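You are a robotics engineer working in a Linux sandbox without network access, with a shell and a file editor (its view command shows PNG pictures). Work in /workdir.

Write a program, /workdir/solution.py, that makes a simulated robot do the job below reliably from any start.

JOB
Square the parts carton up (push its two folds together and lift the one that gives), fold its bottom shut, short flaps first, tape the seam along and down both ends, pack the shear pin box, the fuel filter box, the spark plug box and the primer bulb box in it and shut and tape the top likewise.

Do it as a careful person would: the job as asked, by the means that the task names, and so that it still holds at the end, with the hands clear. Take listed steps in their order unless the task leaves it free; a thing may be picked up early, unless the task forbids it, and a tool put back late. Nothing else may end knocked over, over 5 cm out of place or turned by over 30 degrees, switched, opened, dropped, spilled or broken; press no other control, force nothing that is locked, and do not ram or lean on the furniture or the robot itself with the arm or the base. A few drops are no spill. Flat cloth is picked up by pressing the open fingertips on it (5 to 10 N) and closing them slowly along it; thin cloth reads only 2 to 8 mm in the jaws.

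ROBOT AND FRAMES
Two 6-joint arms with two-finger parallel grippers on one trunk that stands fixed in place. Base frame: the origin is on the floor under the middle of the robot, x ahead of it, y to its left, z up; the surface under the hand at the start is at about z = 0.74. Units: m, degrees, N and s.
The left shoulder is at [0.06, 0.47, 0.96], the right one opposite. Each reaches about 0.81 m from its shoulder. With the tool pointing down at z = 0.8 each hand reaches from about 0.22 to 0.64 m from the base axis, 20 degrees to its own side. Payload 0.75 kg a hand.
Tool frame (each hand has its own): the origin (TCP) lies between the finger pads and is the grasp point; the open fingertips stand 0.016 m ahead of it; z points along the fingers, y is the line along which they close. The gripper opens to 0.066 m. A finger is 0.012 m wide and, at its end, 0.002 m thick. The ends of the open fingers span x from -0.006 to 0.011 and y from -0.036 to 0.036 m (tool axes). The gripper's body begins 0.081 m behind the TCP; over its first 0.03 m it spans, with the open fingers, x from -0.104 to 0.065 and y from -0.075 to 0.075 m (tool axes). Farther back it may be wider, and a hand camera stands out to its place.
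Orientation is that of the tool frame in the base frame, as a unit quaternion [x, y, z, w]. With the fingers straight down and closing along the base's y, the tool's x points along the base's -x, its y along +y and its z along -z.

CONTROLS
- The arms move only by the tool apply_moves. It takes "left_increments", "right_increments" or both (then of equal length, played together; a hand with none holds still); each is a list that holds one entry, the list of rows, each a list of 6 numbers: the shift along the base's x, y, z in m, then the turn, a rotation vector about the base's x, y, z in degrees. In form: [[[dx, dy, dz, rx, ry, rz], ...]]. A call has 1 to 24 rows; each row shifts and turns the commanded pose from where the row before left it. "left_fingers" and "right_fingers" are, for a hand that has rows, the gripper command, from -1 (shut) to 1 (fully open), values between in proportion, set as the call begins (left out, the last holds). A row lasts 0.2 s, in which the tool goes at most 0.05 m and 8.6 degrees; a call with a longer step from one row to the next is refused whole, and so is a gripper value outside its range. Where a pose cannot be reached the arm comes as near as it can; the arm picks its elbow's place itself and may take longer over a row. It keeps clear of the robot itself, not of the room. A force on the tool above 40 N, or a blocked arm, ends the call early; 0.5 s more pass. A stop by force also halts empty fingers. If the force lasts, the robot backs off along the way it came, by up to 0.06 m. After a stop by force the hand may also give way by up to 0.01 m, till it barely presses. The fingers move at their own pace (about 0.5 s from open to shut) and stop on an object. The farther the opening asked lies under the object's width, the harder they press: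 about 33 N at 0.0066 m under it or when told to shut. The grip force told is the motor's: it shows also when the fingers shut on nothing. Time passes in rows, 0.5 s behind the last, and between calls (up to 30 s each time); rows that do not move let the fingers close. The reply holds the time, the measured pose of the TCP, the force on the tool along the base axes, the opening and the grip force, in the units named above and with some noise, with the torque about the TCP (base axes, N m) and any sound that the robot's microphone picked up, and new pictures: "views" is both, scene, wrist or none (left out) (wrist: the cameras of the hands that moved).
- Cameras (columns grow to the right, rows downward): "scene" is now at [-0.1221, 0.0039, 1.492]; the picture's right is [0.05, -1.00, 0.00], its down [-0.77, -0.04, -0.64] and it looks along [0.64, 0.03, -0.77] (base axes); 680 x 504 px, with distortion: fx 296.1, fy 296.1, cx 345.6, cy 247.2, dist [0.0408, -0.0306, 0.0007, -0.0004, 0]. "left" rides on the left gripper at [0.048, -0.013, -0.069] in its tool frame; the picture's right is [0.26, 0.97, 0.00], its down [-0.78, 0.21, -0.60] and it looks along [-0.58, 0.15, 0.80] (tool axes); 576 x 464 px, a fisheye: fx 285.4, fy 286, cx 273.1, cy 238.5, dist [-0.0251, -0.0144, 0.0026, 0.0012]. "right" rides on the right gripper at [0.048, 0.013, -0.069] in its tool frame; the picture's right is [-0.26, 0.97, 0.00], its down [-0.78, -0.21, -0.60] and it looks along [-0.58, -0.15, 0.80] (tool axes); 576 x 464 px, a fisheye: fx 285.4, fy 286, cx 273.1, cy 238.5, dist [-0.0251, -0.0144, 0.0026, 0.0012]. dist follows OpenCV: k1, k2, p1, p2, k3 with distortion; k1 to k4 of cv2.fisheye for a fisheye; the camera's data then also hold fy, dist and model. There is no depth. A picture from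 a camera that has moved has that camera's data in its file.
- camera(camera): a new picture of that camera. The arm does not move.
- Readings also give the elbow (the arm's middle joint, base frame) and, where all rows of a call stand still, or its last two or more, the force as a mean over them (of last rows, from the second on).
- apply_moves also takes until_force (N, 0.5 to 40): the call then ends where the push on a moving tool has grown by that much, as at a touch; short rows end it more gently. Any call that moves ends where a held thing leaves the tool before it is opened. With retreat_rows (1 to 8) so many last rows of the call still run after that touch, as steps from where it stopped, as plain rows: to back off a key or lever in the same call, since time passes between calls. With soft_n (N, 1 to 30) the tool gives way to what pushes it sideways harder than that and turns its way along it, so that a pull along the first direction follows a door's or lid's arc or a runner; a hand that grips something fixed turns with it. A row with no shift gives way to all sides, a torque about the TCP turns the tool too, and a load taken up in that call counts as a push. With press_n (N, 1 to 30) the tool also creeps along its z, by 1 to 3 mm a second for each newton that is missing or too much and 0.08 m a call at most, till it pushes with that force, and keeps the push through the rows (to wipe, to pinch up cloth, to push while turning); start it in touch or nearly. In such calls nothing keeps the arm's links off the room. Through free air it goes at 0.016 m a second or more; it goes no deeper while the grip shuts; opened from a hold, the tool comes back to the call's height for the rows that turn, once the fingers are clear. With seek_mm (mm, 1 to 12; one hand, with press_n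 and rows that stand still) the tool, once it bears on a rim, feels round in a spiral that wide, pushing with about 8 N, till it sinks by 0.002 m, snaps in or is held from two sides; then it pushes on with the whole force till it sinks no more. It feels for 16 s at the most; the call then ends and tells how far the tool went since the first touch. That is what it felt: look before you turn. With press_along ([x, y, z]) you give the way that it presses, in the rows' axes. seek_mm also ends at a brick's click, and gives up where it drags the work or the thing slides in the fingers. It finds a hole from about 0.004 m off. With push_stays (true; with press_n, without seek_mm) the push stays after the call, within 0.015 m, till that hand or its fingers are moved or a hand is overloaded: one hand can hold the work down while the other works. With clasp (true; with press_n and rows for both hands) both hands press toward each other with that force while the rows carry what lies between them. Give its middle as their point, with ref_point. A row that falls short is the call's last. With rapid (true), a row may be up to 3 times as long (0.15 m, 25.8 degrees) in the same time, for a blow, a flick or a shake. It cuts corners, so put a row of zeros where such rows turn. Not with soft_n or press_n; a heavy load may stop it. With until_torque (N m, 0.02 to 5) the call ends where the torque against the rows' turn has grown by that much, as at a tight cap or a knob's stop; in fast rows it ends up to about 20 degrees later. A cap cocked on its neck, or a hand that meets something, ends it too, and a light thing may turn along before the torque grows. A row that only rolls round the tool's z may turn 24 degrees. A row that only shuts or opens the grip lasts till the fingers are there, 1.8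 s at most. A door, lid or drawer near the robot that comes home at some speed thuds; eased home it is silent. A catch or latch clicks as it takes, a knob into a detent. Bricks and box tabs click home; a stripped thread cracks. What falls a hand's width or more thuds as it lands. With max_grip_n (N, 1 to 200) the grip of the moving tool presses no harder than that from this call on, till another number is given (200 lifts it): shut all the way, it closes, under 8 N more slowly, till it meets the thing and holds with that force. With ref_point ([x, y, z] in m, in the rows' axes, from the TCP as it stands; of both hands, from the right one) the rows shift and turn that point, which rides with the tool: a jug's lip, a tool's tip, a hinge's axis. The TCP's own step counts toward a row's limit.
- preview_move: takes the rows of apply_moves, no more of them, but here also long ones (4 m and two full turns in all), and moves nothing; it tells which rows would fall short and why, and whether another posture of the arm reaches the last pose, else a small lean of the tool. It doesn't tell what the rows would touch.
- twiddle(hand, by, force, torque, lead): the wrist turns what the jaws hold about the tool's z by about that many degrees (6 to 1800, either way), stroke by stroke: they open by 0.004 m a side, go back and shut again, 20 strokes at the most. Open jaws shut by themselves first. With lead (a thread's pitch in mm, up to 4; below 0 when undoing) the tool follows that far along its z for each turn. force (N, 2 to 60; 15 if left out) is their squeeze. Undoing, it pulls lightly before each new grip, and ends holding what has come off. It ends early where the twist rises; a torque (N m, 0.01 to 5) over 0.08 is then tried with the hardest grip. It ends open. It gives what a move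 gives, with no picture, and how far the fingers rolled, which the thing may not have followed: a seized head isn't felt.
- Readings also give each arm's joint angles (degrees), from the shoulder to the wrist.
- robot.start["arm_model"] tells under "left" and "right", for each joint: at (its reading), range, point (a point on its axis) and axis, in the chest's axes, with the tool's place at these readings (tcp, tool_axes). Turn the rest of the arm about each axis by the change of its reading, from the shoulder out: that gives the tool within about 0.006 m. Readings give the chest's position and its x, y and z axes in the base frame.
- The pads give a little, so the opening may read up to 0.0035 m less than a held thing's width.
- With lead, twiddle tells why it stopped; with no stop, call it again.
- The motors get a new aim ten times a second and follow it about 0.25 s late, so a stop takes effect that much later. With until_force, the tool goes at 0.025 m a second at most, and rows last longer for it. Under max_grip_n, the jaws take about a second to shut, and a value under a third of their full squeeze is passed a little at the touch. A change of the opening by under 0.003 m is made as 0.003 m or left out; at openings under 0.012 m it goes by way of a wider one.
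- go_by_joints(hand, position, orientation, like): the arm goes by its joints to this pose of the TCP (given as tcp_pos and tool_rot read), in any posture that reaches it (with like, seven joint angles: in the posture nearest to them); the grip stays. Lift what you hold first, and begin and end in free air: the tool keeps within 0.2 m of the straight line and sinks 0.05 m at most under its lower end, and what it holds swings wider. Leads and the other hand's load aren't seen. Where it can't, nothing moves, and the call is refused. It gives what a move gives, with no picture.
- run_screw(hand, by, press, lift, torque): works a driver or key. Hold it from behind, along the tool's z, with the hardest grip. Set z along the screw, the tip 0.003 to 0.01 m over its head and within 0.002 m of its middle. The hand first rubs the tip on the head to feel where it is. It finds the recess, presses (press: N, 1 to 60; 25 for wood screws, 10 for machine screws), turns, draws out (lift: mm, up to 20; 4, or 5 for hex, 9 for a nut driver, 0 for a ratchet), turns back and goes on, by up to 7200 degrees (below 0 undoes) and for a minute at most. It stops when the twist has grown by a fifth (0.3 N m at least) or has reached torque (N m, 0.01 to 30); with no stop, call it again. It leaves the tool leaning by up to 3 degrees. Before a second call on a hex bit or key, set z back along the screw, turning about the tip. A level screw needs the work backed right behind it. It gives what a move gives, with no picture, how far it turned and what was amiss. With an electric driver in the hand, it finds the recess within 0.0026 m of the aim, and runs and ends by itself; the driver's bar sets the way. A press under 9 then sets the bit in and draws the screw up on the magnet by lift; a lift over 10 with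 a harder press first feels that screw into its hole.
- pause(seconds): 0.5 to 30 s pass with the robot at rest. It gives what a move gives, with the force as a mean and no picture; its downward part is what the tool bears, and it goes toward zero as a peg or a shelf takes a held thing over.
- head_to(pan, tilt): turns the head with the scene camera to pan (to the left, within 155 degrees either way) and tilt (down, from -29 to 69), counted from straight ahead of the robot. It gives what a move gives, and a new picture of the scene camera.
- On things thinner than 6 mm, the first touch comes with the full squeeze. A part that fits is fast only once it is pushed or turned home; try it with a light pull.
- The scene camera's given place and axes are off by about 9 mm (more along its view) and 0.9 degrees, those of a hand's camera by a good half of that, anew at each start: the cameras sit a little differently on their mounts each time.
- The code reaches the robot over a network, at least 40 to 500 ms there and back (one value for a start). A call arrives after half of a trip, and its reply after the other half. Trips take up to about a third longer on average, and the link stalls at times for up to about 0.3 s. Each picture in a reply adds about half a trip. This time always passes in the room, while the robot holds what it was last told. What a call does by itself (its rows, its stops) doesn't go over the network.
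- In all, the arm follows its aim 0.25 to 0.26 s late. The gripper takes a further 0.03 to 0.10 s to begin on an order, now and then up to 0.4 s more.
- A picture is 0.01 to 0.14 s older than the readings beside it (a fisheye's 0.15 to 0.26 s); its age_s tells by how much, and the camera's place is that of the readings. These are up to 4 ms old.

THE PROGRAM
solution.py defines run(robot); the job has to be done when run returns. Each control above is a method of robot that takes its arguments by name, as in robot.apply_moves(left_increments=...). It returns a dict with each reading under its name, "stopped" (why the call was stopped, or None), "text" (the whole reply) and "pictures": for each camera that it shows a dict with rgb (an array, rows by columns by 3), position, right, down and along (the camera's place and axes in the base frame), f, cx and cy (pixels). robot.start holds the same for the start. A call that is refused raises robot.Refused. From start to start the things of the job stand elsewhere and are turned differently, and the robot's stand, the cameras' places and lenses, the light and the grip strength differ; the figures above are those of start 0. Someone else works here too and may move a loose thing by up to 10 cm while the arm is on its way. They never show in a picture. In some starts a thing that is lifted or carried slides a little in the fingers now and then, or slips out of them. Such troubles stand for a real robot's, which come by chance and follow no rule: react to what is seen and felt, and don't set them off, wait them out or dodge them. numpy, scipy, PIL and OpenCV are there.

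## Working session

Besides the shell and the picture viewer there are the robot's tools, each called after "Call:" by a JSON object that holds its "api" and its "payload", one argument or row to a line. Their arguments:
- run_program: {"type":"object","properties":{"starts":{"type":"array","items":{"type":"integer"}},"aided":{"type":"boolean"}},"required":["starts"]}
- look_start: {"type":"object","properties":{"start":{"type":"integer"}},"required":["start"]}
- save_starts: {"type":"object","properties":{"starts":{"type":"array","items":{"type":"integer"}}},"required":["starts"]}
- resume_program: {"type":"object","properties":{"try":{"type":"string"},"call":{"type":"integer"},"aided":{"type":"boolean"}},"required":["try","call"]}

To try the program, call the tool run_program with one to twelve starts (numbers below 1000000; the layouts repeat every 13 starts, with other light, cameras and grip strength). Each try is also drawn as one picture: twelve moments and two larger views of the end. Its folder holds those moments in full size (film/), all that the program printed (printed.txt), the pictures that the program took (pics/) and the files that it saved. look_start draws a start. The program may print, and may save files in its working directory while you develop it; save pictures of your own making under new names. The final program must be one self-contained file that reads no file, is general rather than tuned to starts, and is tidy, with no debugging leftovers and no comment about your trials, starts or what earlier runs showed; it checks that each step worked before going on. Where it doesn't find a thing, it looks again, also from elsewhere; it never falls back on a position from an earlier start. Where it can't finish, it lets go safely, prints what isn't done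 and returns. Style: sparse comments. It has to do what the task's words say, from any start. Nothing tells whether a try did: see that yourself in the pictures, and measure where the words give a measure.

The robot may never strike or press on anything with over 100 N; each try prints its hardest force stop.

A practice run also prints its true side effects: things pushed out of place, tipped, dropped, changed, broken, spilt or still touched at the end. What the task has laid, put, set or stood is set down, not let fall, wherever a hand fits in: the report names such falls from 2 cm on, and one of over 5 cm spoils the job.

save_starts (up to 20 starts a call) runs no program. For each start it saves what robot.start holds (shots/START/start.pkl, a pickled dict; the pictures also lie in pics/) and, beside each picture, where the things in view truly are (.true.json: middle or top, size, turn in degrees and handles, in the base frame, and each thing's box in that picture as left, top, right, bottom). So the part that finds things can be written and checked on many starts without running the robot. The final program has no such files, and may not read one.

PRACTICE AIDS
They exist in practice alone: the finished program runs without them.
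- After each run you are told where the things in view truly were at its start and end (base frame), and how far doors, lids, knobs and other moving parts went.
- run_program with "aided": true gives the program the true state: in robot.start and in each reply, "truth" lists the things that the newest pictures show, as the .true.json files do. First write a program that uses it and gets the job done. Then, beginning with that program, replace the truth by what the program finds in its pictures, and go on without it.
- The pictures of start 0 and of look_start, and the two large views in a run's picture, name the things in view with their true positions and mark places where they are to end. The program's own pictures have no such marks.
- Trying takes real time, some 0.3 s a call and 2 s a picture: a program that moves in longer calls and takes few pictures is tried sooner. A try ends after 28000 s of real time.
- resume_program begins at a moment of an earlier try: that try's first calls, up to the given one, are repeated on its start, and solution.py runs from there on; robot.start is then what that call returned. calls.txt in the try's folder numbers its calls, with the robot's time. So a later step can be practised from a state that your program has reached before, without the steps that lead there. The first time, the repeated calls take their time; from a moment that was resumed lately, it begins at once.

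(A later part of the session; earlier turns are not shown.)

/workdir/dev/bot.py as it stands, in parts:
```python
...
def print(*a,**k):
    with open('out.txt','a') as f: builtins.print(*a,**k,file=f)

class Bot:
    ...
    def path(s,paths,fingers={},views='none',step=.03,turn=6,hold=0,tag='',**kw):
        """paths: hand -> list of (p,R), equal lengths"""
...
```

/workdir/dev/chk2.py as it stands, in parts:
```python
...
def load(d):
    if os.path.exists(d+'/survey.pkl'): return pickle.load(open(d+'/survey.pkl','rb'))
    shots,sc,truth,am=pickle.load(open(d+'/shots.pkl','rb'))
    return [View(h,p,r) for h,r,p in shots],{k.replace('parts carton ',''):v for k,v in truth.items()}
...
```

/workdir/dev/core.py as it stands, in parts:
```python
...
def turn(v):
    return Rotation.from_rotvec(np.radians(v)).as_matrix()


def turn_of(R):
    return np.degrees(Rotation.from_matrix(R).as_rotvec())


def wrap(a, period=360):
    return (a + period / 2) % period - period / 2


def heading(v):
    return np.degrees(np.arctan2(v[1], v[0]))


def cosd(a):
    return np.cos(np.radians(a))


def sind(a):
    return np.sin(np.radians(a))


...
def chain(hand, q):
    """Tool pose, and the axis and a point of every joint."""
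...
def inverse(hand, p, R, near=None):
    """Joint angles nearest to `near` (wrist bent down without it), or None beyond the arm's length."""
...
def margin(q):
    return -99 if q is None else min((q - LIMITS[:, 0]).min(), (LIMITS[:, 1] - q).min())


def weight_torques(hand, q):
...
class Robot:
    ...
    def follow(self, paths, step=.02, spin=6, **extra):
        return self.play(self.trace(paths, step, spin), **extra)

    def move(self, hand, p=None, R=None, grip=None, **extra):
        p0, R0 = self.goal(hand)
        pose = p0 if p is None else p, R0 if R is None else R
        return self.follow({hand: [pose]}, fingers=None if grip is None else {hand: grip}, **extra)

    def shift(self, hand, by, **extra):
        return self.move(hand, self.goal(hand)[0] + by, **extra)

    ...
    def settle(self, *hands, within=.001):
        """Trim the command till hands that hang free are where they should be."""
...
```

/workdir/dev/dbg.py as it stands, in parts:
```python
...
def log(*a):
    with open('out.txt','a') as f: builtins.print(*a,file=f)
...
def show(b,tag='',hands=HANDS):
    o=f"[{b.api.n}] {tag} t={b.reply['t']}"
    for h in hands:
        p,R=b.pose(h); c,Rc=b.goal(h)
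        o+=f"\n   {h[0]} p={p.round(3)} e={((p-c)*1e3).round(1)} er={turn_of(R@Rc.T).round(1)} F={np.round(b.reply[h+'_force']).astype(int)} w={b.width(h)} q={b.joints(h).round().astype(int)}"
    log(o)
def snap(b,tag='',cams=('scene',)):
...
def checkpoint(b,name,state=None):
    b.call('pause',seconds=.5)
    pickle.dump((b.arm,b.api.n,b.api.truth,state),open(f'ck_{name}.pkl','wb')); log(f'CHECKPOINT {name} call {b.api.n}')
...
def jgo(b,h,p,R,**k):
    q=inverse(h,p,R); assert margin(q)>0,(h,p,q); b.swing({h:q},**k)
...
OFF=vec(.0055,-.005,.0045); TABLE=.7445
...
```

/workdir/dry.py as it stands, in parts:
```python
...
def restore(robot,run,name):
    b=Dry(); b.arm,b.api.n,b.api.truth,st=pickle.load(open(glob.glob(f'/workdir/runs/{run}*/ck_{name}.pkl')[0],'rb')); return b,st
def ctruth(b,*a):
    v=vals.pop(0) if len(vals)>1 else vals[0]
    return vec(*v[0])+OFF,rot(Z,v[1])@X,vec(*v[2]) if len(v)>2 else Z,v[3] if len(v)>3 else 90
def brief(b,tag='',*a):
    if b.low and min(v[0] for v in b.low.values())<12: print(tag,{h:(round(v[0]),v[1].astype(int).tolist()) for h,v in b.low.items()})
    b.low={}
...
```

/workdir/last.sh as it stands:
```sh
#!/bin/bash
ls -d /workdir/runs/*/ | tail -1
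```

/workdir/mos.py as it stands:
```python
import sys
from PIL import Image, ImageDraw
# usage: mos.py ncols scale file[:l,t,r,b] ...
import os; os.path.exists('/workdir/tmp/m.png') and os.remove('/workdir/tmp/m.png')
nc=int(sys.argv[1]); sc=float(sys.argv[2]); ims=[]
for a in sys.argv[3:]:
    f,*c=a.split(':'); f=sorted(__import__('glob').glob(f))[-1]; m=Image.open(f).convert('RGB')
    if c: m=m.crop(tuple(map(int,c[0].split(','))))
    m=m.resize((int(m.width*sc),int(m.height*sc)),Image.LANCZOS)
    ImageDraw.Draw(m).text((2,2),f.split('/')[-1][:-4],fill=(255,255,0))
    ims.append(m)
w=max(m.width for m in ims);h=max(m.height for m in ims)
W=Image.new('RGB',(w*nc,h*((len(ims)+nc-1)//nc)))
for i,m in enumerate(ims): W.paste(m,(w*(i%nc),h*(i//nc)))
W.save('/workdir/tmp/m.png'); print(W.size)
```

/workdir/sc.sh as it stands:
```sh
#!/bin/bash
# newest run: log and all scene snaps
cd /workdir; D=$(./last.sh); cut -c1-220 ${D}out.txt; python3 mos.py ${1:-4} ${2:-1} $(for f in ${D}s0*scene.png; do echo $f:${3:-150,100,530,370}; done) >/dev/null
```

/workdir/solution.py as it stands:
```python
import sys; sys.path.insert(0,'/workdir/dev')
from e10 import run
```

```bash
cd /workdir; ./sc.sh 4 1 200,60,580,340
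```

```text
   [161] c bbf=-3 bw=91 lbf=76 lw=89 rbf=73 rw=89
      carton [382   3 859] a [ 0. -1.  0.] n [0. 0. 1.] al 89.0
[164] s167 l [385 120 876] e[-3 -5  2] F[ 4 -8  1] w66 | r [ 386 -123  876] e[-2  5  2] F[4 7 2] w66
   [165] s167 bbf=-3 bw=92 lbf=164 lw=88 rbf=156 rw=88
   [168] c bbf=-3 btf=1 bw=92 lbf=89 lw=88 rbf=85 rw=88
      carton [382   0 859] a [ 0.01 -1.    0.  ] n [0. 0. 1.] al 88.3
[178] yawed t=294.8
   r p=[ 0.37  -0.131  0.968] e=[-0.2  1.5  0.8] er=[ 0.  -0.2  0.1] F=[0 1 1] w=0.0022 q=[ 62  10 104 -45  54  86]
   [181] c bbf=-3 btf=1 bw=92 lbf=89 lw=88 rbf=85 rw=88
      carton [370 -58 859] a [-1.   -0.01  0.  ] n [0. 0. 1.] al 87.5
CHECKPOINT yawed call 182
   [188] pre bbf=-3 btf=1 bw=92 ftf=1 lbf=89 lw=88 rbf=85 rw=88
[189] l45 l [361   0 953] e[7 5 2] F[-3 11  0] w66 | r [ 402 -128  952] e[ 7 -8 -1] F[ 1 -9  3] w66
   [190] l45 bbf=30 btf=1 bw=91 fbf=35 ftf=1 lbf=89 lw=89 rbf=86 rw=89
[191] l75 l [363 -13 941] e[8 4 7] F[2 9 4] w66 | r [ 404 -116  940] e[ 8 -7  4] F[ 3 -6  6] w66
   [192] l75 bbf=64 btf=2 bw=91 fbf=66 lbf=89 lw=89 rbf=88 rw=89
[193] l90 l [357 -20 933] e[ 2 -1  9] F[-1  3  4] w66 | r [ 402 -109  933] e[ 6 -2  7] F[ 1 -5  5] w66
   [194] l90 bbf=80 btf=-1 bw=92 fbf=84 ftf=4 lbf=90 lw=88 rbf=89 rw=88
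[195] l100 l [357 -21 929] e[ 3 -3 12] F[ 3 -4  5] w66 | r [ 399 -103  928] e[3 4 9] F[4 3 8] w66
   [196] l100 bbf=90 bw=92 fbf=90 ftf=2 lbf=90 lw=88 rbf=90 rw=88
   [198] back bbf=47 btf=1 bw=92 fbf=48 ftf=1 lbf=89 lw=88 rbf=88 rw=88
[200] across l [336 -66 929] e[ 1 -3 10] F[-1  0  5] w66 | r [ 397 -105  929] e[1 2 8] F[1 2 3] w66
   [201] across bbf=90 btf=1 bw=92 fbf=87 ftf=1 lbf=90 lw=88 rbf=90 rw=88
[202] held l [336 -66 929] e[ 1 -3 11] F[ 1 -1  4] w66 | r [ 400 -249 1021] e[ 2  1 -2] F[ 2  0 -1] w66
   [204] held bbf=90 btf=1 bw=92 fbf=87 ftf=1 lbf=90 lw=88 rbf=90 rw=88
   [205] c bbf=90 btf=1 bw=92 fbf=87 lbf=90 lw=88 rbf=90 rw=88
      carton [371 -61 859] a [-1.   -0.03  0.  ] n [0. 0. 1.] al 87.8
CHECKPOINT held call 206
[212] grip r [ 396 -439  773] e[0 0 0] F[-4 -1 -3] w22
[215]  t=359.4
   l p=[ 0.336 -0.065  0.93 ] e=[ 1.3 -2.1 11.1] er=[-1.4 -0.1  0.4] F=[ 1 -1  4] w=0.066 q=[ 53  30  91  74  30 -94]
   r p=[ 0.566 -0.198  1.169] e=[ 3.4  1.6 -9.8] er=[-1.1  1.1 -0. ] F=[-7 -1 -6] w=0.0216 q=[ 8 32 59 89 82 89]
   [217] gun bbf=90 btf=1 bw=92 fbf=86 lbf=90 lw=88 rbf=90 rw=88
CHECKPOINT gun call 218
```

View /workdir/tmp/m.png

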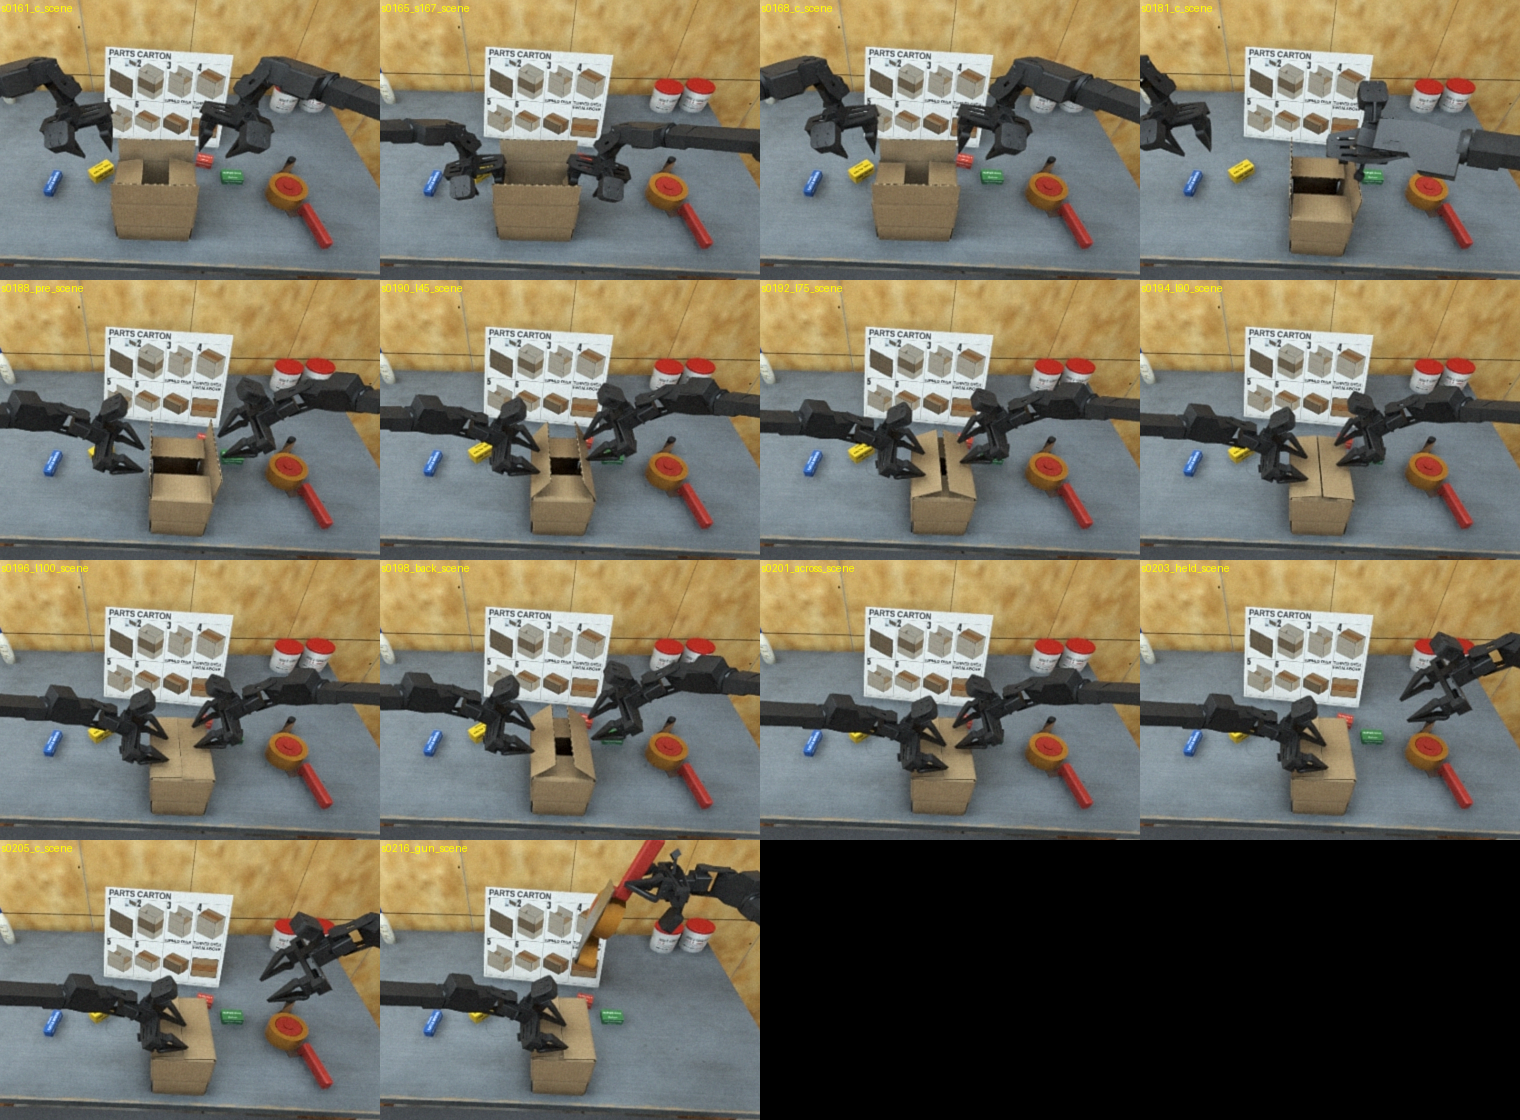

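```bash
cd /workdir
python3 - <<'E'
import sys,pickle; sys.path.insert(0,'dev')
from dbg import *
a,n,tr,T=pickle.load(open('runs/030_start0/ck_gun.pkl','rb')); print(tr['red tape gun'])
E
python3 mos.py 2 1 runs/030_start0/s0217*right.png runs/030_start0/s0203*left.png runs/030_start0/s0204*left.png runs/015_start0/s009[34]*right.png 2>&1 | tail -1 || true; ls runs/030_start0/*left.png runs/030_start0/*right.png runs/015_start0/*right.png
```

```text
{'name': 'red tape gun', 'centre': [0.581, -0.172, 1.113], 'size': [0.307, 0.125, 0.058], 'yaw': 94.0, 'tilt': 111, 'foot_top_z': [0.958, 1.268], 'handles': [[0.566, -0.206, 1.201]]}
IndexError: list index out of range
runs/015_start0/s0082_grip_right.png
runs/015_start0/s0085_up_right.png
runs/015_start0/s0092_vert_right.png
runs/015_start0/s0100_touch_right.png
runs/015_start0/s0104_dx2_right.png
runs/015_start0/s0107_dx5_right.png
runs/015_start0/s0110_dx10_right.png
runs/015_start0/s0113_ph60_right.png
runs/015_start0/s0116_ph45_right.png
runs/015_start0/s0119_ph35_right.png
runs/030_start0/s0204_held_left.png
runs/030_start0/s0217_gun_right.png
```

```bash
cd /workdir; python3 mos.py 3 0.9 runs/030_start0/s0217_gun_right.png runs/015_start0/s0092_vert_right.png runs/030_start0/s0204_held_left.png
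```

```text
(1554, 417)
```

View /workdir/tmp/m.png

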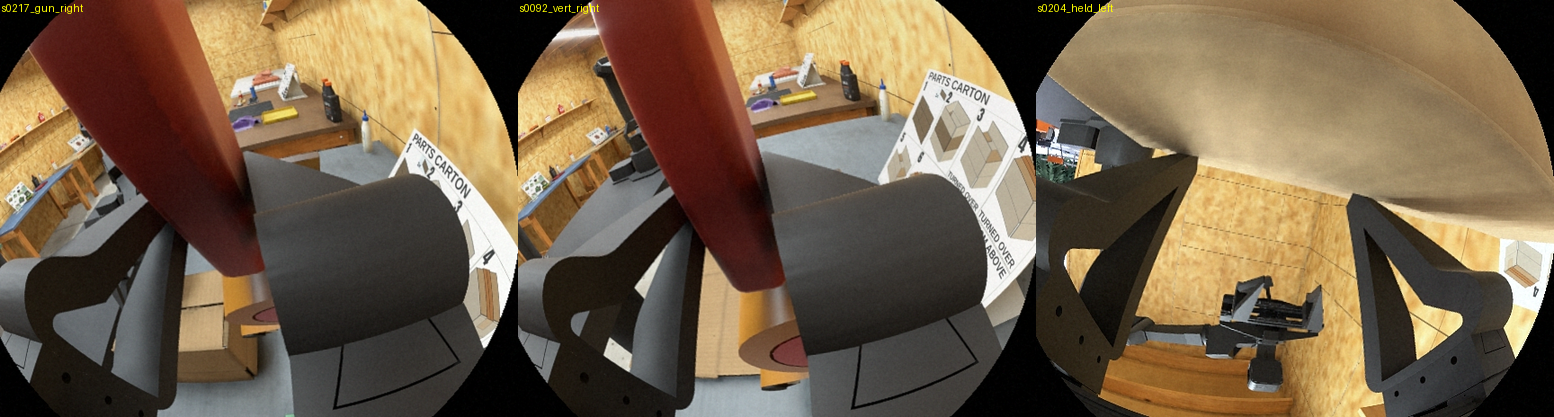

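```bash
cd /workdir; cat > dev/e11.py <<'E'
from e10 import *
ROLLER=vec(.141,-.05,0); GRIP=vec(-.058,-.018,0)
HEAD=np.array([ROLLER+vec(.0125*cosd(a),.0125*sind(a),w) for a in range(0,360,20) for w in(-.029,.026)])
def gframe(hd,phi):
    d=rot(Z,hd)[:,0]; u=cosd(phi)*d+sind(phi)*Z; w=np.cross(Z,d); return np.column_stack([u,np.cross(w,u),w])
def gpose(r,G): return r+G@(GRIP-ROLLER),G@DOWN
def raise_gun(b,c,yaw):
    h='right'; G0=rot(Z,yaw); r0=c+G0@ROLLER; p,R=gpose(r0,G0)
    jgo(b,h,p+Z*.12,R,fingers={h:1}); b.move(h,p+Z*.03); b.settle(h); b.move(h,p,step=.01); b.move(h,grip=-1,hold=4); brief(b,'grip',[h])
    w=turn_of(gframe(180,-125)@G0.T)
    def pose(t):
        G=turn(w*t)@G0; return gpose(vec(r0[0],r0[1],TABLE+.002*min(1,4*t)-((HEAD-ROLLER)@G[2]).min()),G)
    b.follow({h:[pose(t) for t in np.linspace(0,1,16)]}); brief(b,'stood',[h]); gtruth(b,'stood'); b.shift(h,Z*.2)
def gtruth(b,tag,cams=('scene',)):
    t=snap(b,tag,cams)
    if t and 'red tape gun' in t:
        t=t['red tape gun']; p,R=b.pose('right'); log('      gun in tool',((np.array(t['centre'])+OFF-p)@R*1e3).round(),((np.array(t.get('handles',[[0,0,0]])[0])+OFF-p)@R*1e3).round(),t['tilt'])
def run(robot):
    b,_=restore(robot,'030','held'); h='right'
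    c,a,n,al=ctruth(b,'c'); a=a*np.sign(a[0]); hd=heading(-a); top=vec(c[0],c[1],c[2]+.050)
    raise_gun(b,vec(.445,-.406,.769)+OFF,10)
    P=lambda s,z,phi: gpose(top+a*s+Z*z,gframe(hd,phi)); L=.104+.0125
    b.move(h,*P(L+.02,.05,-80)); b.settle(h); gtruth(b,'above',('scene','right')); checkpoint(b,'gun',(top,a))
    b.move(h,*P(L+.015,-.05,-75)); b.settle(h); brief(b,'down')
    for s,z,phi in ((L,-.05,-75),(L-.01,-.05,-75),(L-.02,-.05,-75),(L-.02,-.025,-75),(L-.015,.003,-75),(L-.02,.008,-75),(.08,.006,-80),(.05,.006,-80)):
        b.move(h,*P(s,z,phi),step=.006); brief(b,f'{s:.3f} {z}'); gtruth(b,f's{s*1e3:.0f}z{z*1e3:.0f}',('scene','right'))
    checkpoint(b,'top',(top,a))
E
sed -i 's/from e[0-9a-z]* import/from e11 import/' solution.py; python3 dry.py e11 "((.371,-.061,.859),182)"
```

```text
above {'right': (9, [22, 51, 29, 86, 70, 111])}
dry ok
```

Call:
{"api": "resume_program", "payload": {
  "try": "030_start0",
  "call": 206,
  "aided": true
}}

```text
start 0: the program crashed; ended at 382 s after 24 calls; force stops 1, the hardest at 40 N; side effects: parcel back bottom is still touched; parcel front bottom is still touched; parcel gun is still touched; picture: runs/031_start0/film.png
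truly, at the start (base frame, m): shear pin box middle [0.334, -0.263, 0.752], turned -90.0 degrees; parts carton inside top [0.304, 0.028, 0.813], turned -89.0 degrees; fuel filter box middle [0.548, 0.179, 0.758], turned 134.0 degrees; spark plug box middle [0.325, 0.206, 0.753], turned 172.0 degrees; primer bulb box middle [0.612, -0.16, 0.756], turned -104.0 degrees; parts carton back wall middle [0.348, -0.111, 0.751], turned to 178.0 degrees (shut 90.0, open 0.0); parts carton back bottom flap middle [0.264, -0.112, 0.751], turned to 0.0 degrees (shut 90.0, open 0.0); parts carton back top flap middle [0.431, -0.11, 0.751], turned to 0.0 degrees (shut 90.0, open 0.0); parts carton left wall middle [0.346, 0.059, 0.748], turned to 2.0 degrees (shut 90.0, open 0.0); parts carton left bottom flap middle [0.266, 0.058, 0.748], turned to 0.0 degrees (shut 90.0, open 0.0); parts carton front bottom flap middle [0.262, 0.028, 0.742], turned to 0.0 degrees (shut 90.0, open 0.0); parts carton front top flap middle [0.43, 0.03, 0.742], turned to 0.0 degrees (shut 90.0, open 0.0); parts carton left top flap middle [0.426, 0.06, 0.748], turned to 0.0 degrees (shut 90.0, open 0.0); red tape gun middle [0.445, -0.406, 0.769], turned 10.0 degrees
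truly, at the end (base frame, m): parts carton middle [0.371, 0.01, 0.859], turned -178.0 degrees; shear pin box middle [0.547, -0.242, 0.752], turned -90.0 degrees; parts carton inside top [0.374, -0.061, 0.901], turned -178.0 degrees; fuel filter box middle [0.548, 0.179, 0.758], turned 134.0 degrees; spark plug box middle [0.496, 0.326, 0.753], turned 172.0 degrees; primer bulb box middle [0.612, -0.16, 0.756], turned -104.0 degrees; parts carton right bottom flap middle [0.305, -0.065, 0.903], turned to 89.6 degrees (shut 90.0, open 0.0); parts carton back bottom flap middle [0.37, -0.098, 0.908], turned to 88.4 degrees (shut 90.0, open 0.0); parts carton front bottom flap middle [0.373, -0.025, 0.91], turned to 85.1 degrees (shut 90.0, open 0.0); red tape gun middle [0.578, -0.054, 0.945], turned -172.0 degrees; parts carton right wall middle [0.27, -0.065, 0.859], turned to 87.8 degrees (shut 90.0, open 0.0); parts carton back wall middle [0.371, -0.133, 0.859], turned to 92.2 degrees (shut 90.0, open 0.0); parts carton left bottom flap middle [0.437, -0.058, 0.904], turned to 89.5 degrees (shut 90.0, open 0.0); parts carton left wall middle [0.473, -0.058, 0.859], turned to 87.8 degrees (shut 90.0, open 0.0); parts carton right top flap middle [0.27, -0.065, 0.779], turned to 0.0 degrees (shut 90.0, open 0.0); parts carton back top flap middle [0.371, -0.133, 0.775], turned to 1.4 degrees (shut 90.0, open 0.0)
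truly, parts that move: parts carton back wall turns from 90 (shut) to 0 (open) degrees: 178 at the start, 91 to 178 on the way, 92.2 at the end; parts carton back bottom flap turns from 90 (shut) to 0 (open) degrees: 0 at the start, -3.8 to 90.3 on the way, 88.4 at the end; parts carton back top flap turns from 90 (shut) to 0 (open) degrees: 0 at the start, -1.6 to 1.7 on the way, 1.4 at the end; parts carton left wall turns from 90 (shut) to 0 (open) degrees: 2 at the start, 2 to 89 on the way, 87.8 at the end; parts carton left bottom flap turns from 90 (shut) to 0 (open) degrees: 0 at the start, 0 to 163.9 on the way, 89.5 at the end; parts carton front bottom flap turns from 90 (shut) to 0 (open) degrees: 0 at the start, 0 to 90.3 on the way, 85.1 at the end; parts carton front top flap turns from 90 (shut) to 0 (open) degrees: 0 at the start, -0.1 to 3.6 on the way, 1 at the end; parts carton left top flap turns from 90 (shut) to 0 (open) degrees: 0 at the start, 0 to 0 on the way, 0 at the end
stopped
```

```bash
cd /workdir; ./sc.sh 6 1.5 300,70,460,330
```

```text
   [207] c bbf=90 btf=1 bw=92 fbf=87 ftf=1 lbf=90 lw=88 rbf=90 rw=88
      carton [371 -61 859] a [-1.   -0.03  0.  ] n [0. 0. 1.] al 87.8
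[214] grip r [ 397 -437  774] e[1 1 1] F[ 2  2 -2] w22
[216] stood r [ 508 -434  936] e[-2  1 -4] F[ 4 -1 -5] w22
   [217] stood bbf=90 btf=1 bw=92 fbf=86 lbf=90 lw=88 rbf=90 rw=88
      gun in tool [-55.  23.   2.] [39.  5.  0.] 89
   [224] above bbf=89 btf=1 bw=92 fbf=86 lbf=90 lw=88 rbf=90 rw=88
      gun in tool [-49.  20.   1.] [44.  3.  1.] 90
CHECKPOINT gun call 225
[229] down l [336 -65 930] e[ 1 -2 12] F[ 0 -1  4] w66 | r [ 591  -60 1047] e[ 1  0 -1] F[ 3  1 -4] w22
  !! call 230 stopped in row 5 (right hand): the force on the tool passed its limit at 40 N (the readings are from after the stop); the commanded pose is now the measured one
```

View /workdir/tmp/m.png

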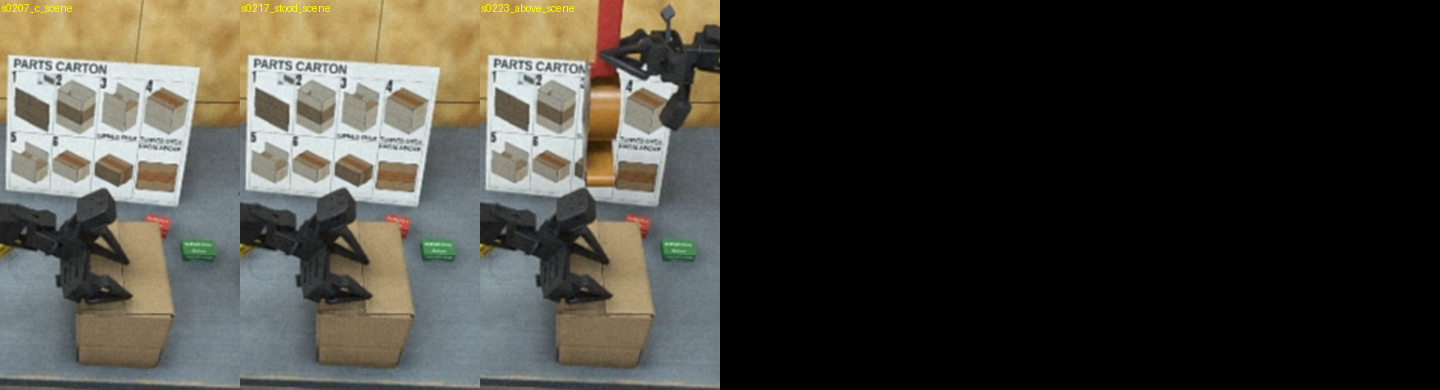

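```bash
cd /workdir; tail -3 runs/031_start0/calls.txt | cut -c1-400; python3 mos.py 2 1.2 runs/031_start0/film.png:0,600,640,1000 runs/031_start0/film.png:640,600,1280,1000; python3 - <<'E'
import sys; sys.path.insert(0,'/workdir/dev')
from e11 import *
for s in (.1315,.1165,.1):
    p,R=gpose(vec(.3765+s,-.066+s*.03,.8635),gframe(182,-75)); q=inverse('right',p,R); _,_,ax,at_=chain('right',q)
    J=np.c_[np.cross(ax,p-at_),ax].T; print(q.round(),np.linalg.svd(J)[1].round(3), np.abs(np.linalg.inv(J.T)[:3]).round(1).tolist())
E
```

```text
228 379.3 s apply_moves
229 380.8 s apply_moves
230 382.3 s apply_moves
(1536, 480)
[21. 55. 42. 92. 71. 98.] [1.816 1.529 1.082 0.384 0.351 0.063] [[0.6, 5.9, 11.4, 2.0, 0.4, 5.9], [1.6, 2.3, 4.5, 0.5, 1.7, 2.2], [0.0, 0.8, 1.9, 0.9, 0.1, 2.8]]
[22. 50. 51. 94. 70. 93.] [1.813 1.524 1.084 0.376 0.343 0.081] [[0.7, 4.7, 8.9, 1.7, 0.3, 4.6], [1.6, 1.9, 3.6, 0.2, 1.7, 1.7], [0.0, 1.0, 1.5, 0.9, 0.2, 2.6]]
[23. 46. 59. 96. 70. 89.] [1.81  1.519 1.086 0.367 0.334 0.095] [[0.7, 4.0, 7.5, 1.5, 0.3, 3.8], [1.7, 1.6, 3.1, 0.0, 1.8, 1.4], [0.0, 1.1, 1.3, 0.9, 0.2, 2.6]]
```

View /workdir/tmp/m.png

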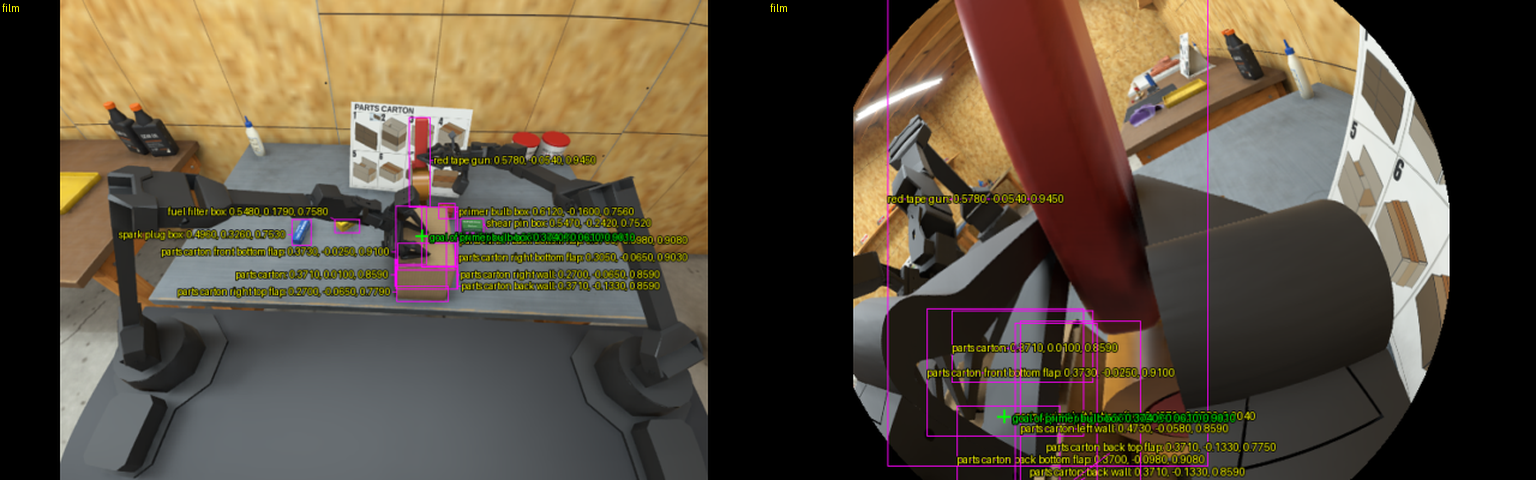

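```bash
cd /workdir; cat > dev/e12.py <<'E'
from e11 import *
def run(robot):
    b,(top,a)=restore(robot,'031','gun'); h='right'; hd=heading(-a); dbg.STRICT.clear()
    P=lambda s,z,phi: gpose(top+a*s+Z*z,gframe(hd,phi)); L=.104+.0125
    b.move(h,*P(L+.015,-.05,-75)); b.settle(h); show(b,'down',[h]); gtruth(b,'down')
    for s in (.01,.005,0,-.005,-.01):
        ok=b.move(h,*P(L+s,-.05,-75),step=.006); show(b,f'{s:.3f}',[h]); gtruth(b,f's{s*1e3:.0f}')
        if not ok: log(b.reply['text']); break
E
sed -i 's/from e[0-9a-z]* import/from e12 import/' solution.py
```

```text
(no output)
```

Call:
{"api": "resume_program", "payload": {
  "try": "031_start0",
  "call": 225,
  "aided": true
}}

```text
start 0: the program ran to its end; ended at 384 s after 9 calls; force stops 1, the hardest at 40 N; side effects: parcel back bottom is still touched; parcel front bottom is still touched; parcel gun is still touched; parcel gun does not stay where it was left; picture: runs/032_start0/film.png
truly, at the start (base frame, m): shear pin box middle [0.334, -0.263, 0.752], turned -90.0 degrees; parts carton inside top [0.304, 0.028, 0.813], turned -89.0 degrees; fuel filter box middle [0.548, 0.179, 0.758], turned 134.0 degrees; spark plug box middle [0.325, 0.206, 0.753], turned 172.0 degrees; primer bulb box middle [0.612, -0.16, 0.756], turned -104.0 degrees; parts carton back wall middle [0.348, -0.111, 0.751], turned to 178.0 degrees (shut 90.0, open 0.0); parts carton back bottom flap middle [0.264, -0.112, 0.751], turned to 0.0 degrees (shut 90.0, open 0.0); parts carton back top flap middle [0.431, -0.11, 0.751], turned to 0.0 degrees (shut 90.0, open 0.0); parts carton left wall middle [0.346, 0.059, 0.748], turned to 2.0 degrees (shut 90.0, open 0.0); parts carton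 left bottom flap middle [0.266, 0.058, 0.748], turned to 0.0 degrees (shut 90.0, open 0.0); parts carton front bottom flap middle [0.262, 0.028, 0.742], turned to 0.0 degrees (shut 90.0, open 0.0); parts carton front top flap middle [0.43, 0.03, 0.742], turned to 0.0 degrees (shut 90.0, open 0.0); parts carton left top flap middle [0.426, 0.06, 0.748], turned to 0.0 degrees (shut 90.0, open 0.0); red tape gun middle [0.445, -0.406, 0.769], turned 10.0 degrees
truly, at the end (base frame, m): parts carton middle [0.371, 0.01, 0.859], turned -178.0 degrees; shear pin box middle [0.547, -0.242, 0.752], turned -90.0 degrees; parts carton inside top [0.374, -0.061, 0.901], turned -178.0 degrees; fuel filter box middle [0.548, 0.179, 0.758], turned 134.0 degrees; spark plug box middle [0.496, 0.326, 0.753], turned 172.0 degrees; primer bulb box middle [0.612, -0.16, 0.756], turned -104.0 degrees; parts carton right bottom flap middle [0.305, -0.065, 0.903], turned to 89.6 degrees (shut 90.0, open 0.0); parts carton back bottom flap middle [0.37, -0.098, 0.908], turned to 88.3 degrees (shut 90.0, open 0.0); parts carton front bottom flap middle [0.373, -0.025, 0.91], turned to 85.1 degrees (shut 90.0, open 0.0); red tape gun middle [0.58, -0.05, 0.95], turned -174.0 degrees; parts carton right wall middle [0.27, -0.065, 0.859], turned to 87.8 degrees (shut 90.0, open 0.0); parts carton back wall middle [0.371, -0.133, 0.859], turned to 92.2 degrees (shut 90.0, open 0.0); parts carton left bottom flap middle [0.437, -0.058, 0.904], turned to 89.5 degrees (shut 90.0, open 0.0); parts carton left wall middle [0.473, -0.058, 0.859], turned to 87.8 degrees (shut 90.0, open 0.0); parts carton right top flap middle [0.27, -0.065, 0.779], turned to 0.0 degrees (shut 90.0, open 0.0);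 parts carton back top flap middle [0.371, -0.133, 0.775], turned to 1.4 degrees (shut 90.0, open 0.0)
truly, parts that move: parts carton back wall turns from 90 (shut) to 0 (open) degrees: 178 at the start, 92.2 to 178 on the way, 92.2 at the end; parts carton back bottom flap turns from 90 (shut) to 0 (open) degrees: 0 at the start, 0 to 90.1 on the way, 88.3 at the end; parts carton back top flap turns from 90 (shut) to 0 (open) degrees: 0 at the start, 0 to 1.4 on the way, 1.4 at the end; parts carton left wall turns from 90 (shut) to 0 (open) degrees: 2 at the start, 2 to 87.8 on the way, 87.8 at the end; parts carton left bottom flap turns from 90 (shut) to 0 (open) degrees: 0 at the start, 0 to 89.8 on the way, 89.5 at the end; parts carton front bottom flap turns from 90 (shut) to 0 (open) degrees: 0 at the start, 0 to 86.7 on the way, 85.1 at the end; parts carton front top flap turns from 90 (shut) to 0 (open) degrees: 0 at the start, 0 to 0 on the way, 0 at the end; parts carton left top flap turns from 90 (shut) to 0 (open) degrees: 0 at the start, 0 to 0 on the way, 0 at the end
```

```bash
cd /workdir; ./sc.sh 6 1.5 300,70,460,330
```

```text
[229] down t=380.9
   r p=[ 0.591 -0.059  1.037] e=[  1.    0.4 -10.3] er=[-0.2  0.6 -0.1] F=[ 4  1 -6] w=0.0216 q=[21 55 43 93 70 96]
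   [230] down bbf=89 btf=1 bw=92 fbf=86 lbf=90 lw=88 rbf=90 rw=88
      gun in tool [-50.  19.   4.] [43.  2.  3.] 90
[231] 0.010 t=382.5
   r p=[ 0.588 -0.058  1.025] e=[  2.5   2.3 -22. ] er=[-0.5  1.6  0. ] F=[18  9 -8] w=0.0216 q=[22 55 46 93 70 95]
   [232] s10 bbf=89 btf=1 bw=92 fbf=86 lbf=90 lw=88 rbf=90 rw=88
      gun in tool [-51.  19.   4.] [43.  1.  3.] 90
  !! call 233 stopped in row 3 (right hand): the force on the tool passed its limit at 40 N (the readings are from after the stop); the commanded pose is now the measured one
[233] 0.005 t=384.2
   r p=[ 0.583 -0.057  1.008] e=[-0.7  0.4  0.1] er=[-0.1  0.   0. ] F=[-5 -2 -3] w=0.0216 q=[22 55 48 93 70 94]
   [234] s5 bbf=88 btf=1 bw=92 fbf=85 lbf=90 lw=88 rbf=90 rw=88
      gun in tool [-50.  19.   3.] [43.  1.  4.] 89
t: 384.2
left_tcp_pos: [0.3306, -0.0611, 0.9242]
left_tool_rot: [0.634, 0.616, -0.332, 0.33]
left_force: [0.4, -1.4, 2.7]
left_wrist_torque: [0.06, -0.15, 0.11]
left_gripper_width: 0.066
left_gripper_force: 0.0
left_joint angles: [53.2, 29.6, 0.0, 91.5, 74.2, 31.8, -95.9]
left_elbow: [0.1799, 0.3101, 1.1909]
right_tcp_pos: [0.5698, -0.0412, 0.9914]
right_tool_rot: [0.592, 0.442, 0.366, -0.566]
right_force: [-5.2, -1.9, -3.2]
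right_wrist_torque: [0.1, 0.02, 0.01]
right_gripper_width: 0.0216
right_gripper_force: 32.9
right_joint angles: [23.7, 55.3, 0.0, 48.6, 89.6, 69.5, 97.4]
right_elbow: [0.3171, -0.357, 1.0819]
right joints allow a turn about the tool's z of: [70.0, -270.0]
chest position: [-0.0001, -0.0001, 0.9599]
chest axes: [[1.0, 0.0, 0.0], [0.0, 1.0, 0.0], [0.0, 0.0, 1.0]]
head pan, tilt: [2.7, 50.2]
stops so far: 1, the hardest at 40 N
stopped in row 3 (right hand): the force on the tool passed its limit at 40 N (the readings are from after the stop); the commanded pose is now the measured one
```

```bash
cd /workdir
cat > scan1.py <<'E'
import sys; sys.path.insert(0,'/workdir/dev')
from e11 import *
def tau(q):
    p,R,ax,at_=chain('right',q); return abs(weight_torques('right',q)[1]+ax[1]@np.cross(p+R@vec(-.08,.018,0)-at_[1],-4*Z))
print('fail',tau(vec(21,55,43,93,70,96)),'above',tau(vec(22,51,29,86,70,111)),'ok',tau(vec(8,32,59,89,82,89)),tau(vec(3,32,87,91,88,61)))
def path(c,hd,top,f0=-82):
    d=rot(Z,hd)[:,0]; r=.0125; L=.104; P=[]
    for s,z,phi in ((-L-.03,.04,f0),(-L-.03,-.05,f0),(-L-r,0,f0),(-L,r,-85),(-.05,r,-85),(0,r,-90),(.05,r,-95),(L,r,-100),(L+r,0,-120),(L+r,-.05,-135),(L+r,-.05,-115),(L+.05,-.03,-115)):
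        P.append(gpose(vec(c[0],c[1],top)+d*s+Z*z,gframe(hd,phi)))
    return P
for hd in (180,165,150,135,120):
    print('hd',hd,' y=',(-.2,-.15,-.1,-.05,0,.05))
    for x in (.32,.36,.40,.44,.48):
        row=[]
        for y in (-.2,-.15,-.1,-.05,0,.05):
            best=(-99,0,'')
            for flip in (0,1):
              m=99; t=0
              for top in (TABLE+.171,TABLE+.1):
                q=None
                for p,R in path((x,y),hd,top):
                    if q is None:
                        q=inverse('right',p,R)
                        if q is not None and flip: q=wrap(q*(1,1,1,1,-1,1)+(0,0,0,180,0,180))
                    else: q=inverse('right',p,R,q)
                    if q is None: m=-99; break
                    m=min(m,margin(q),q[2]-25,abs(q[4])); t=max(t,tau(q))
              best=max(best,(m,t,'f' if flip else 'n'))
            row.append(f'{best[0]:4.0f}{best[2]} {best[1]:4.1f}' if best[0]>0 else '    -     ')
        print('  x',x,' |'.join(row))
E
python3 scan1.py
```

```text
fail 12.253906917351244 above 12.028264155353476 ok 10.361444429818855 9.603922835435768
hd 180  y= (-0.2, -0.15, -0.1, -0.05, 0, 0.05)
  x 0.32    1n  9.6 |   7n 10.0 |   4n 10.4 |   2n 10.9 |   1n 11.6 |   0n 12.2
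  x 0.36    5n 10.4 |  13n 10.7 |  17n 11.2 |  13n 11.7 |  10n 12.2 |    -     
  x 0.4   11n 11.2 |  17n 11.5 |  12n 11.9 |    -      |    -      |    -     
  x 0.44     -      |    -      |    -      |    -      |    -      |    -     
  x 0.48     -      |    -      |    -      |    -      |    -      |    -     
hd 165  y= (-0.2, -0.15, -0.1, -0.05, 0, 0.05)
  x 0.32     -      |    -      |    -      |    -      |    -      |    -     
  x 0.36     -      |    -      |    -      |    -      |    -      |    -     
  x 0.4    4n 10.2 |    -      |    -      |    -      |    -      |    -     
  x 0.44   17n 11.0 |   9n 11.2 |   4n 11.6 |   0n 12.0 |    -      |    -     
  x 0.48   15n 11.8 |  12n 12.1 |   3n 12.4 |    -      |    -      |    -     
hd 150  y= (-0.2, -0.15, -0.1, -0.05, 0, 0.05)
  x 0.32     -      |    -      |    -      |    -      |    -      |    -     
  x 0.36     -      |    -      |    -      |    -      |    -      |    -     
  x 0.4     -      |    -      |    -      |    -      |    -      |    -     
  x 0.44     -      |    -      |    -      |    -      |    -      |    -     
  x 0.48     -      |    -      |    -      |    -      |    -      |    -     
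hd 135  y= (-0.2, -0.15, -0.1, -0.05, 0, 0.05)
  x 0.32     -      |    -      |    -      |    -      |    -      |    -     
  x 0.36     -      |    -      |    -      |    -      |    -      |    -     
  x 0.4     -      |    -      |    -      |    -      |    -      |    -     
  x 0.44     -      |    -      |    -      |    -      |    -      |    -     
  x 0.48     -      |    -      |    -      |    -      |    -      |    -     
hd 120  y= (-0.2, -0.15, -0.1, -0.05, 0, 0.05)
  x 0.32     -      |    -      |    -      |   6n 11.2 |  10n 12.2 |    -     
  x 0.36     -      |    -      |    -      |   0n 11.3 |  10n 12.3 |    -     
  x 0.4     -      |    -      |    -      |    -      |   4n 12.4 |    -     
  x 0.44     -      |    -      |    -      |    -      |    -      |    -     
  x 0.48     -      |    -      |    -      |    -      |    -      |    -     
```

```bash
cd /workdir; cat > scan2.py <<'E'
import sys; sys.path.insert(0,'/workdir/dev')
from e11 import *
def gp(r,G,beta,roll): return r+G@(GRIP-ROLLER),G@aim(0,beta,roll),r+G@(vec(.02,0,0)-ROLLER)
def tau(q,com):
    p,R,ax,at_=chain('right',q); return abs(weight_torques('right',q)[1]+ax[1]@np.cross(com-at_[1],-4*Z))
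def path(c,hd,top,beta,roll,f0=-82):
    d=rot(Z,hd)[:,0]; r=.0125; L=.104; P=[]
    for s,z,phi in ((-L-.03,.04,f0),(-L-.03,-.05,f0),(-L-r,0,f0),(-L,r,-85),(-.05,r,-85),(0,r,-90),(.05,r,-95),(L,r,-100),(L+r,0,-120),(L+r,-.05,-135),(L+r,-.05,-115),(L+.05,-.03,-115)):
        P.append(gp(vec(c[0],c[1],top)+d*s+Z*z,gframe(hd,phi),beta,roll))
    return P
def track(c,hd,top,beta,roll,flip):
    q=None; Q=[]; t=0
    for p,R,com in path(c,hd,top,beta,roll):
        if q is None:
            q=inverse('right',p,R)
            if q is not None and flip: q=wrap(q*(1,1,1,1,-1,1)+(0,0,0,180,0,180))
        else: q=inverse('right',p,R,q)
        if q is None: return None,0
        Q.append(q); t=max(t,tau(q,com))
    return np.array(Q),t
if __name__=='__main__':
  for flip in (0,1): print(track((.4,-.1),145,TABLE+.171,0,0,flip)[0][[0,1,3,5,7,9,11]].round().astype(int))
  for beta,roll in ((0,180),(20,0),(35,0),(50,0),(-25,0),(-25,180)):
    print('beta',beta,'roll',roll)
    for hd in (195,180,165,150,135,120):
      out=[]
      for x in (.32,.36,.40,.44,.48):
        for y in (-.2,-.15,-.1,-.05,0,.05):
            for flip in (0,1):
              m=99; t=0
              for top in (TABLE+.171,TABLE+.1):
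                Q,tt=track((x,y),hd,top,beta,roll,flip); t=max(t,tt)
                m=min(m,-99 if Q is None else min(min(margin(q),q[2]-25,abs(q[4])) for q in Q))
              if m>8 and t<11: out.append((t,f'({x},{y}){"f"*flip} m{m:.0f} t{t:.1f}'))
      if out: print('  hd',hd,len(out),'; '.join(o for _,o in sorted(out)[:7]))
E
python3 scan2.py
```

```text
[[ 14  10  99 110  44  71]
 [ 14  18 107 123  52  52]
 [ 19   7 107 120  43  57]
 [ 37  -3 119 144  32  32]
 [ 63  -5 122 197  28 -25]
 [ 84  13 121 219  51 -72]
 [ 81   5 120 220  43 -56]]
[[  14   10   99  -70  -44 -109]
 [  14   18  107  -57  -52 -128]
 [  19    7  107  -60  -43 -123]
 [  37   -3  119  -36  -32 -148]
 [  63   -5  122   17  -28 -205]
 [  84   13  121   39  -51 -252]
 [  81    5  120   40  -43 -236]]
beta 0 roll 180
  hd 180 4 (0.32,-0.15)f m10 t10.0; (0.32,-0.1)f m20 t10.4; (0.36,-0.15)f m13 t10.8; (0.32,-0.05)f m28 t11.0
  hd 165 13 (0.32,-0.2)f m12 t8.5; (0.32,-0.15)f m21 t8.8; (0.32,-0.1)f m29 t9.2; (0.36,-0.2)f m13 t9.4; (0.36,-0.15)f m23 t9.6; (0.32,-0.05)f m28 t9.7; (0.36,-0.1)f m33 t10.0
  hd 150 23 (0.32,-0.2)f m22 t7.3; (0.32,-0.15)f m27 t7.6; (0.32,-0.1)f m27 t8.0; (0.36,-0.2)f m24 t8.2; (0.36,-0.15)f m27 t8.4; (0.32,-0.05)f m27 t8.6; (0.36,-0.1)f m28 t8.8
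  hd 135 21 (0.32,-0.2)f m25 t6.8; (0.36,-0.2)f m26 t6.9; (0.4,-0.2)f m27 t7.8; (0.32,-0.15)f m27 t7.9; (0.36,-0.15)f m28 t8.0; (0.4,-0.15)f m28 t8.1; (0.44,-0.2)f m28 t8.6
  hd 120 15 (0.32,-0.2)f m22 t8.1; (0.36,-0.2)f m27 t8.3; (0.4,-0.2)f m28 t8.5; (0.44,-0.2)f m28 t8.8; (0.48,-0.2)f m27 t9.1; (0.32,-0.15)f m24 t9.2; (0.36,-0.15)f m28 t9.3
beta 20 roll 0
  hd 165 13 (0.32,-0.2) m16 t8.4; (0.32,-0.2)f m16 t8.4; (0.32,-0.15) m12 t8.7; (0.32,-0.15)f m12 t8.7; (0.32,-0.1) m9 t9.2; (0.32,-0.1)f m9 t9.2; (0.36,-0.15) m11 t9.6
  hd 150 13 (0.32,-0.2) m13 t7.2; (0.32,-0.2)f m13 t7.2; (0.36,-0.15)f m11 t8.3; (0.36,-0.15) m11 t8.3; (0.4,-0.2) m10 t8.9; (0.4,-0.2)f m10 t8.9; (0.44,-0.2)f m14 t9.8
  hd 135 6 (0.36,-0.2) m10 t7.1; (0.36,-0.2)f m10 t7.1; (0.44,-0.2) m9 t8.5; (0.44,-0.2)f m9 t8.5; (0.48,-0.2)f m9 t9.4; (0.48,-0.2) m9 t9.4
  hd 120 4 (0.36,-0.2) m11 t8.6; (0.36,-0.2)f m11 t8.6; (0.4,-0.2) m10 t8.7; (0.4,-0.2)f m10 t8.7
beta 35 roll 0
beta 50 roll 0
beta -25 roll 0
  hd 195 1 (0.32,-0.2) m13 t10.6
  hd 180 5 (0.32,-0.2) m10 t9.9; (0.32,-0.15) m15 t10.2; (0.36,-0.2) m14 t10.6; (0.32,-0.1) m20 t10.7; (0.36,-0.15) m17 t10.9
  hd 165 6 (0.32,-0.2) m8 t8.9; (0.36,-0.2) m14 t9.7; (0.36,-0.15) m14 t10.0; (0.36,-0.1) m10 t10.4; (0.4,-0.2) m18 t10.5; (0.4,-0.15) m21 t10.7
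  hd 150 1 (0.44,-0.2) m10 t10.2
  hd 120 1 (0.32,-0.05) m9 t10.9
beta -25 roll 180
  hd 165 3 (0.32,-0.05)f m11 t10.2; (0.32,0)f m18 t10.7; (0.36,-0.05)f m12 t10.8
  hd 150 13 (0.32,-0.1)f m10 t8.6; (0.32,-0.05)f m16 t9.1; (0.36,-0.1)f m12 t9.3; (0.36,-0.05)f m19 t9.7; (0.32,0)f m21 t9.8; (0.4,-0.1)f m14 t10.0; (0.36,0)f m25 t10.3
  hd 135 16 (0.4,-0.15)f m12 t8.6; (0.36,-0.1)f m11 t9.1; (0.44,-0.2)f m10 t9.2; (0.4,-0.1)f m16 t9.3; (0.44,-0.15)f m16 t9.3; (0.44,-0.1)f m20 t9.6; (0.32,-0.05)f m10 t9.9
  hd 120 7 (0.44,-0.2)f m10 t8.9; (0.48,-0.2)f m15 t9.2; (0.44,-0.15)f m12 t9.7; (0.48,-0.15)f m17 t10.1; (0.4,-0.1)f m9 t10.3; (0.44,-0.1)f m14 t10.6; (0.48,-0.1)f m19 t10.9
```

```bash
cd /workdir; cat > dev/e12.py <<'E'
from e11 import *
def run(robot):
    b,(top,a)=restore(robot,'031','gun'); h='right'; hd=heading(-a)
    P=lambda s,z,phi: gpose(top+a*s+Z*z,gframe(hd,phi)); L=.104+.0125
    b.move(h,*P(L+.02,.03,-95)); b.move(h,*P(L+.015,-.05,-95)); b.settle(h); show(b,'down',[h]); gtruth(b,'down')
    for s,z,phi in ((L,-.05,-95),(L-.01,-.05,-95),(L-.025,-.05,-95),(L-.025,-.025,-95),(L-.02,.003,-95),(L-.025,.008,-95),(.075,.004,-90),(.05,.004,-85)):
        b.move(h,*P(s,z,phi),step=.006); p,R=b.pose(h); r=p+R@DOWN.T@(ROLLER-GRIP)-top; log('roller',(vec(r@a,r@np.cross(Z,a),r[2])*1e3).round()); brief(b,f'{s:.3f} {z}'); gtruth(b,f's{s*1e3:.0f}z{z*1e3:.0f}')
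    checkpoint(b,'top',(top,a))
E
python3 dry.py e12 "((.371,-.061,.859),182)"
```

```text
dry ok
```

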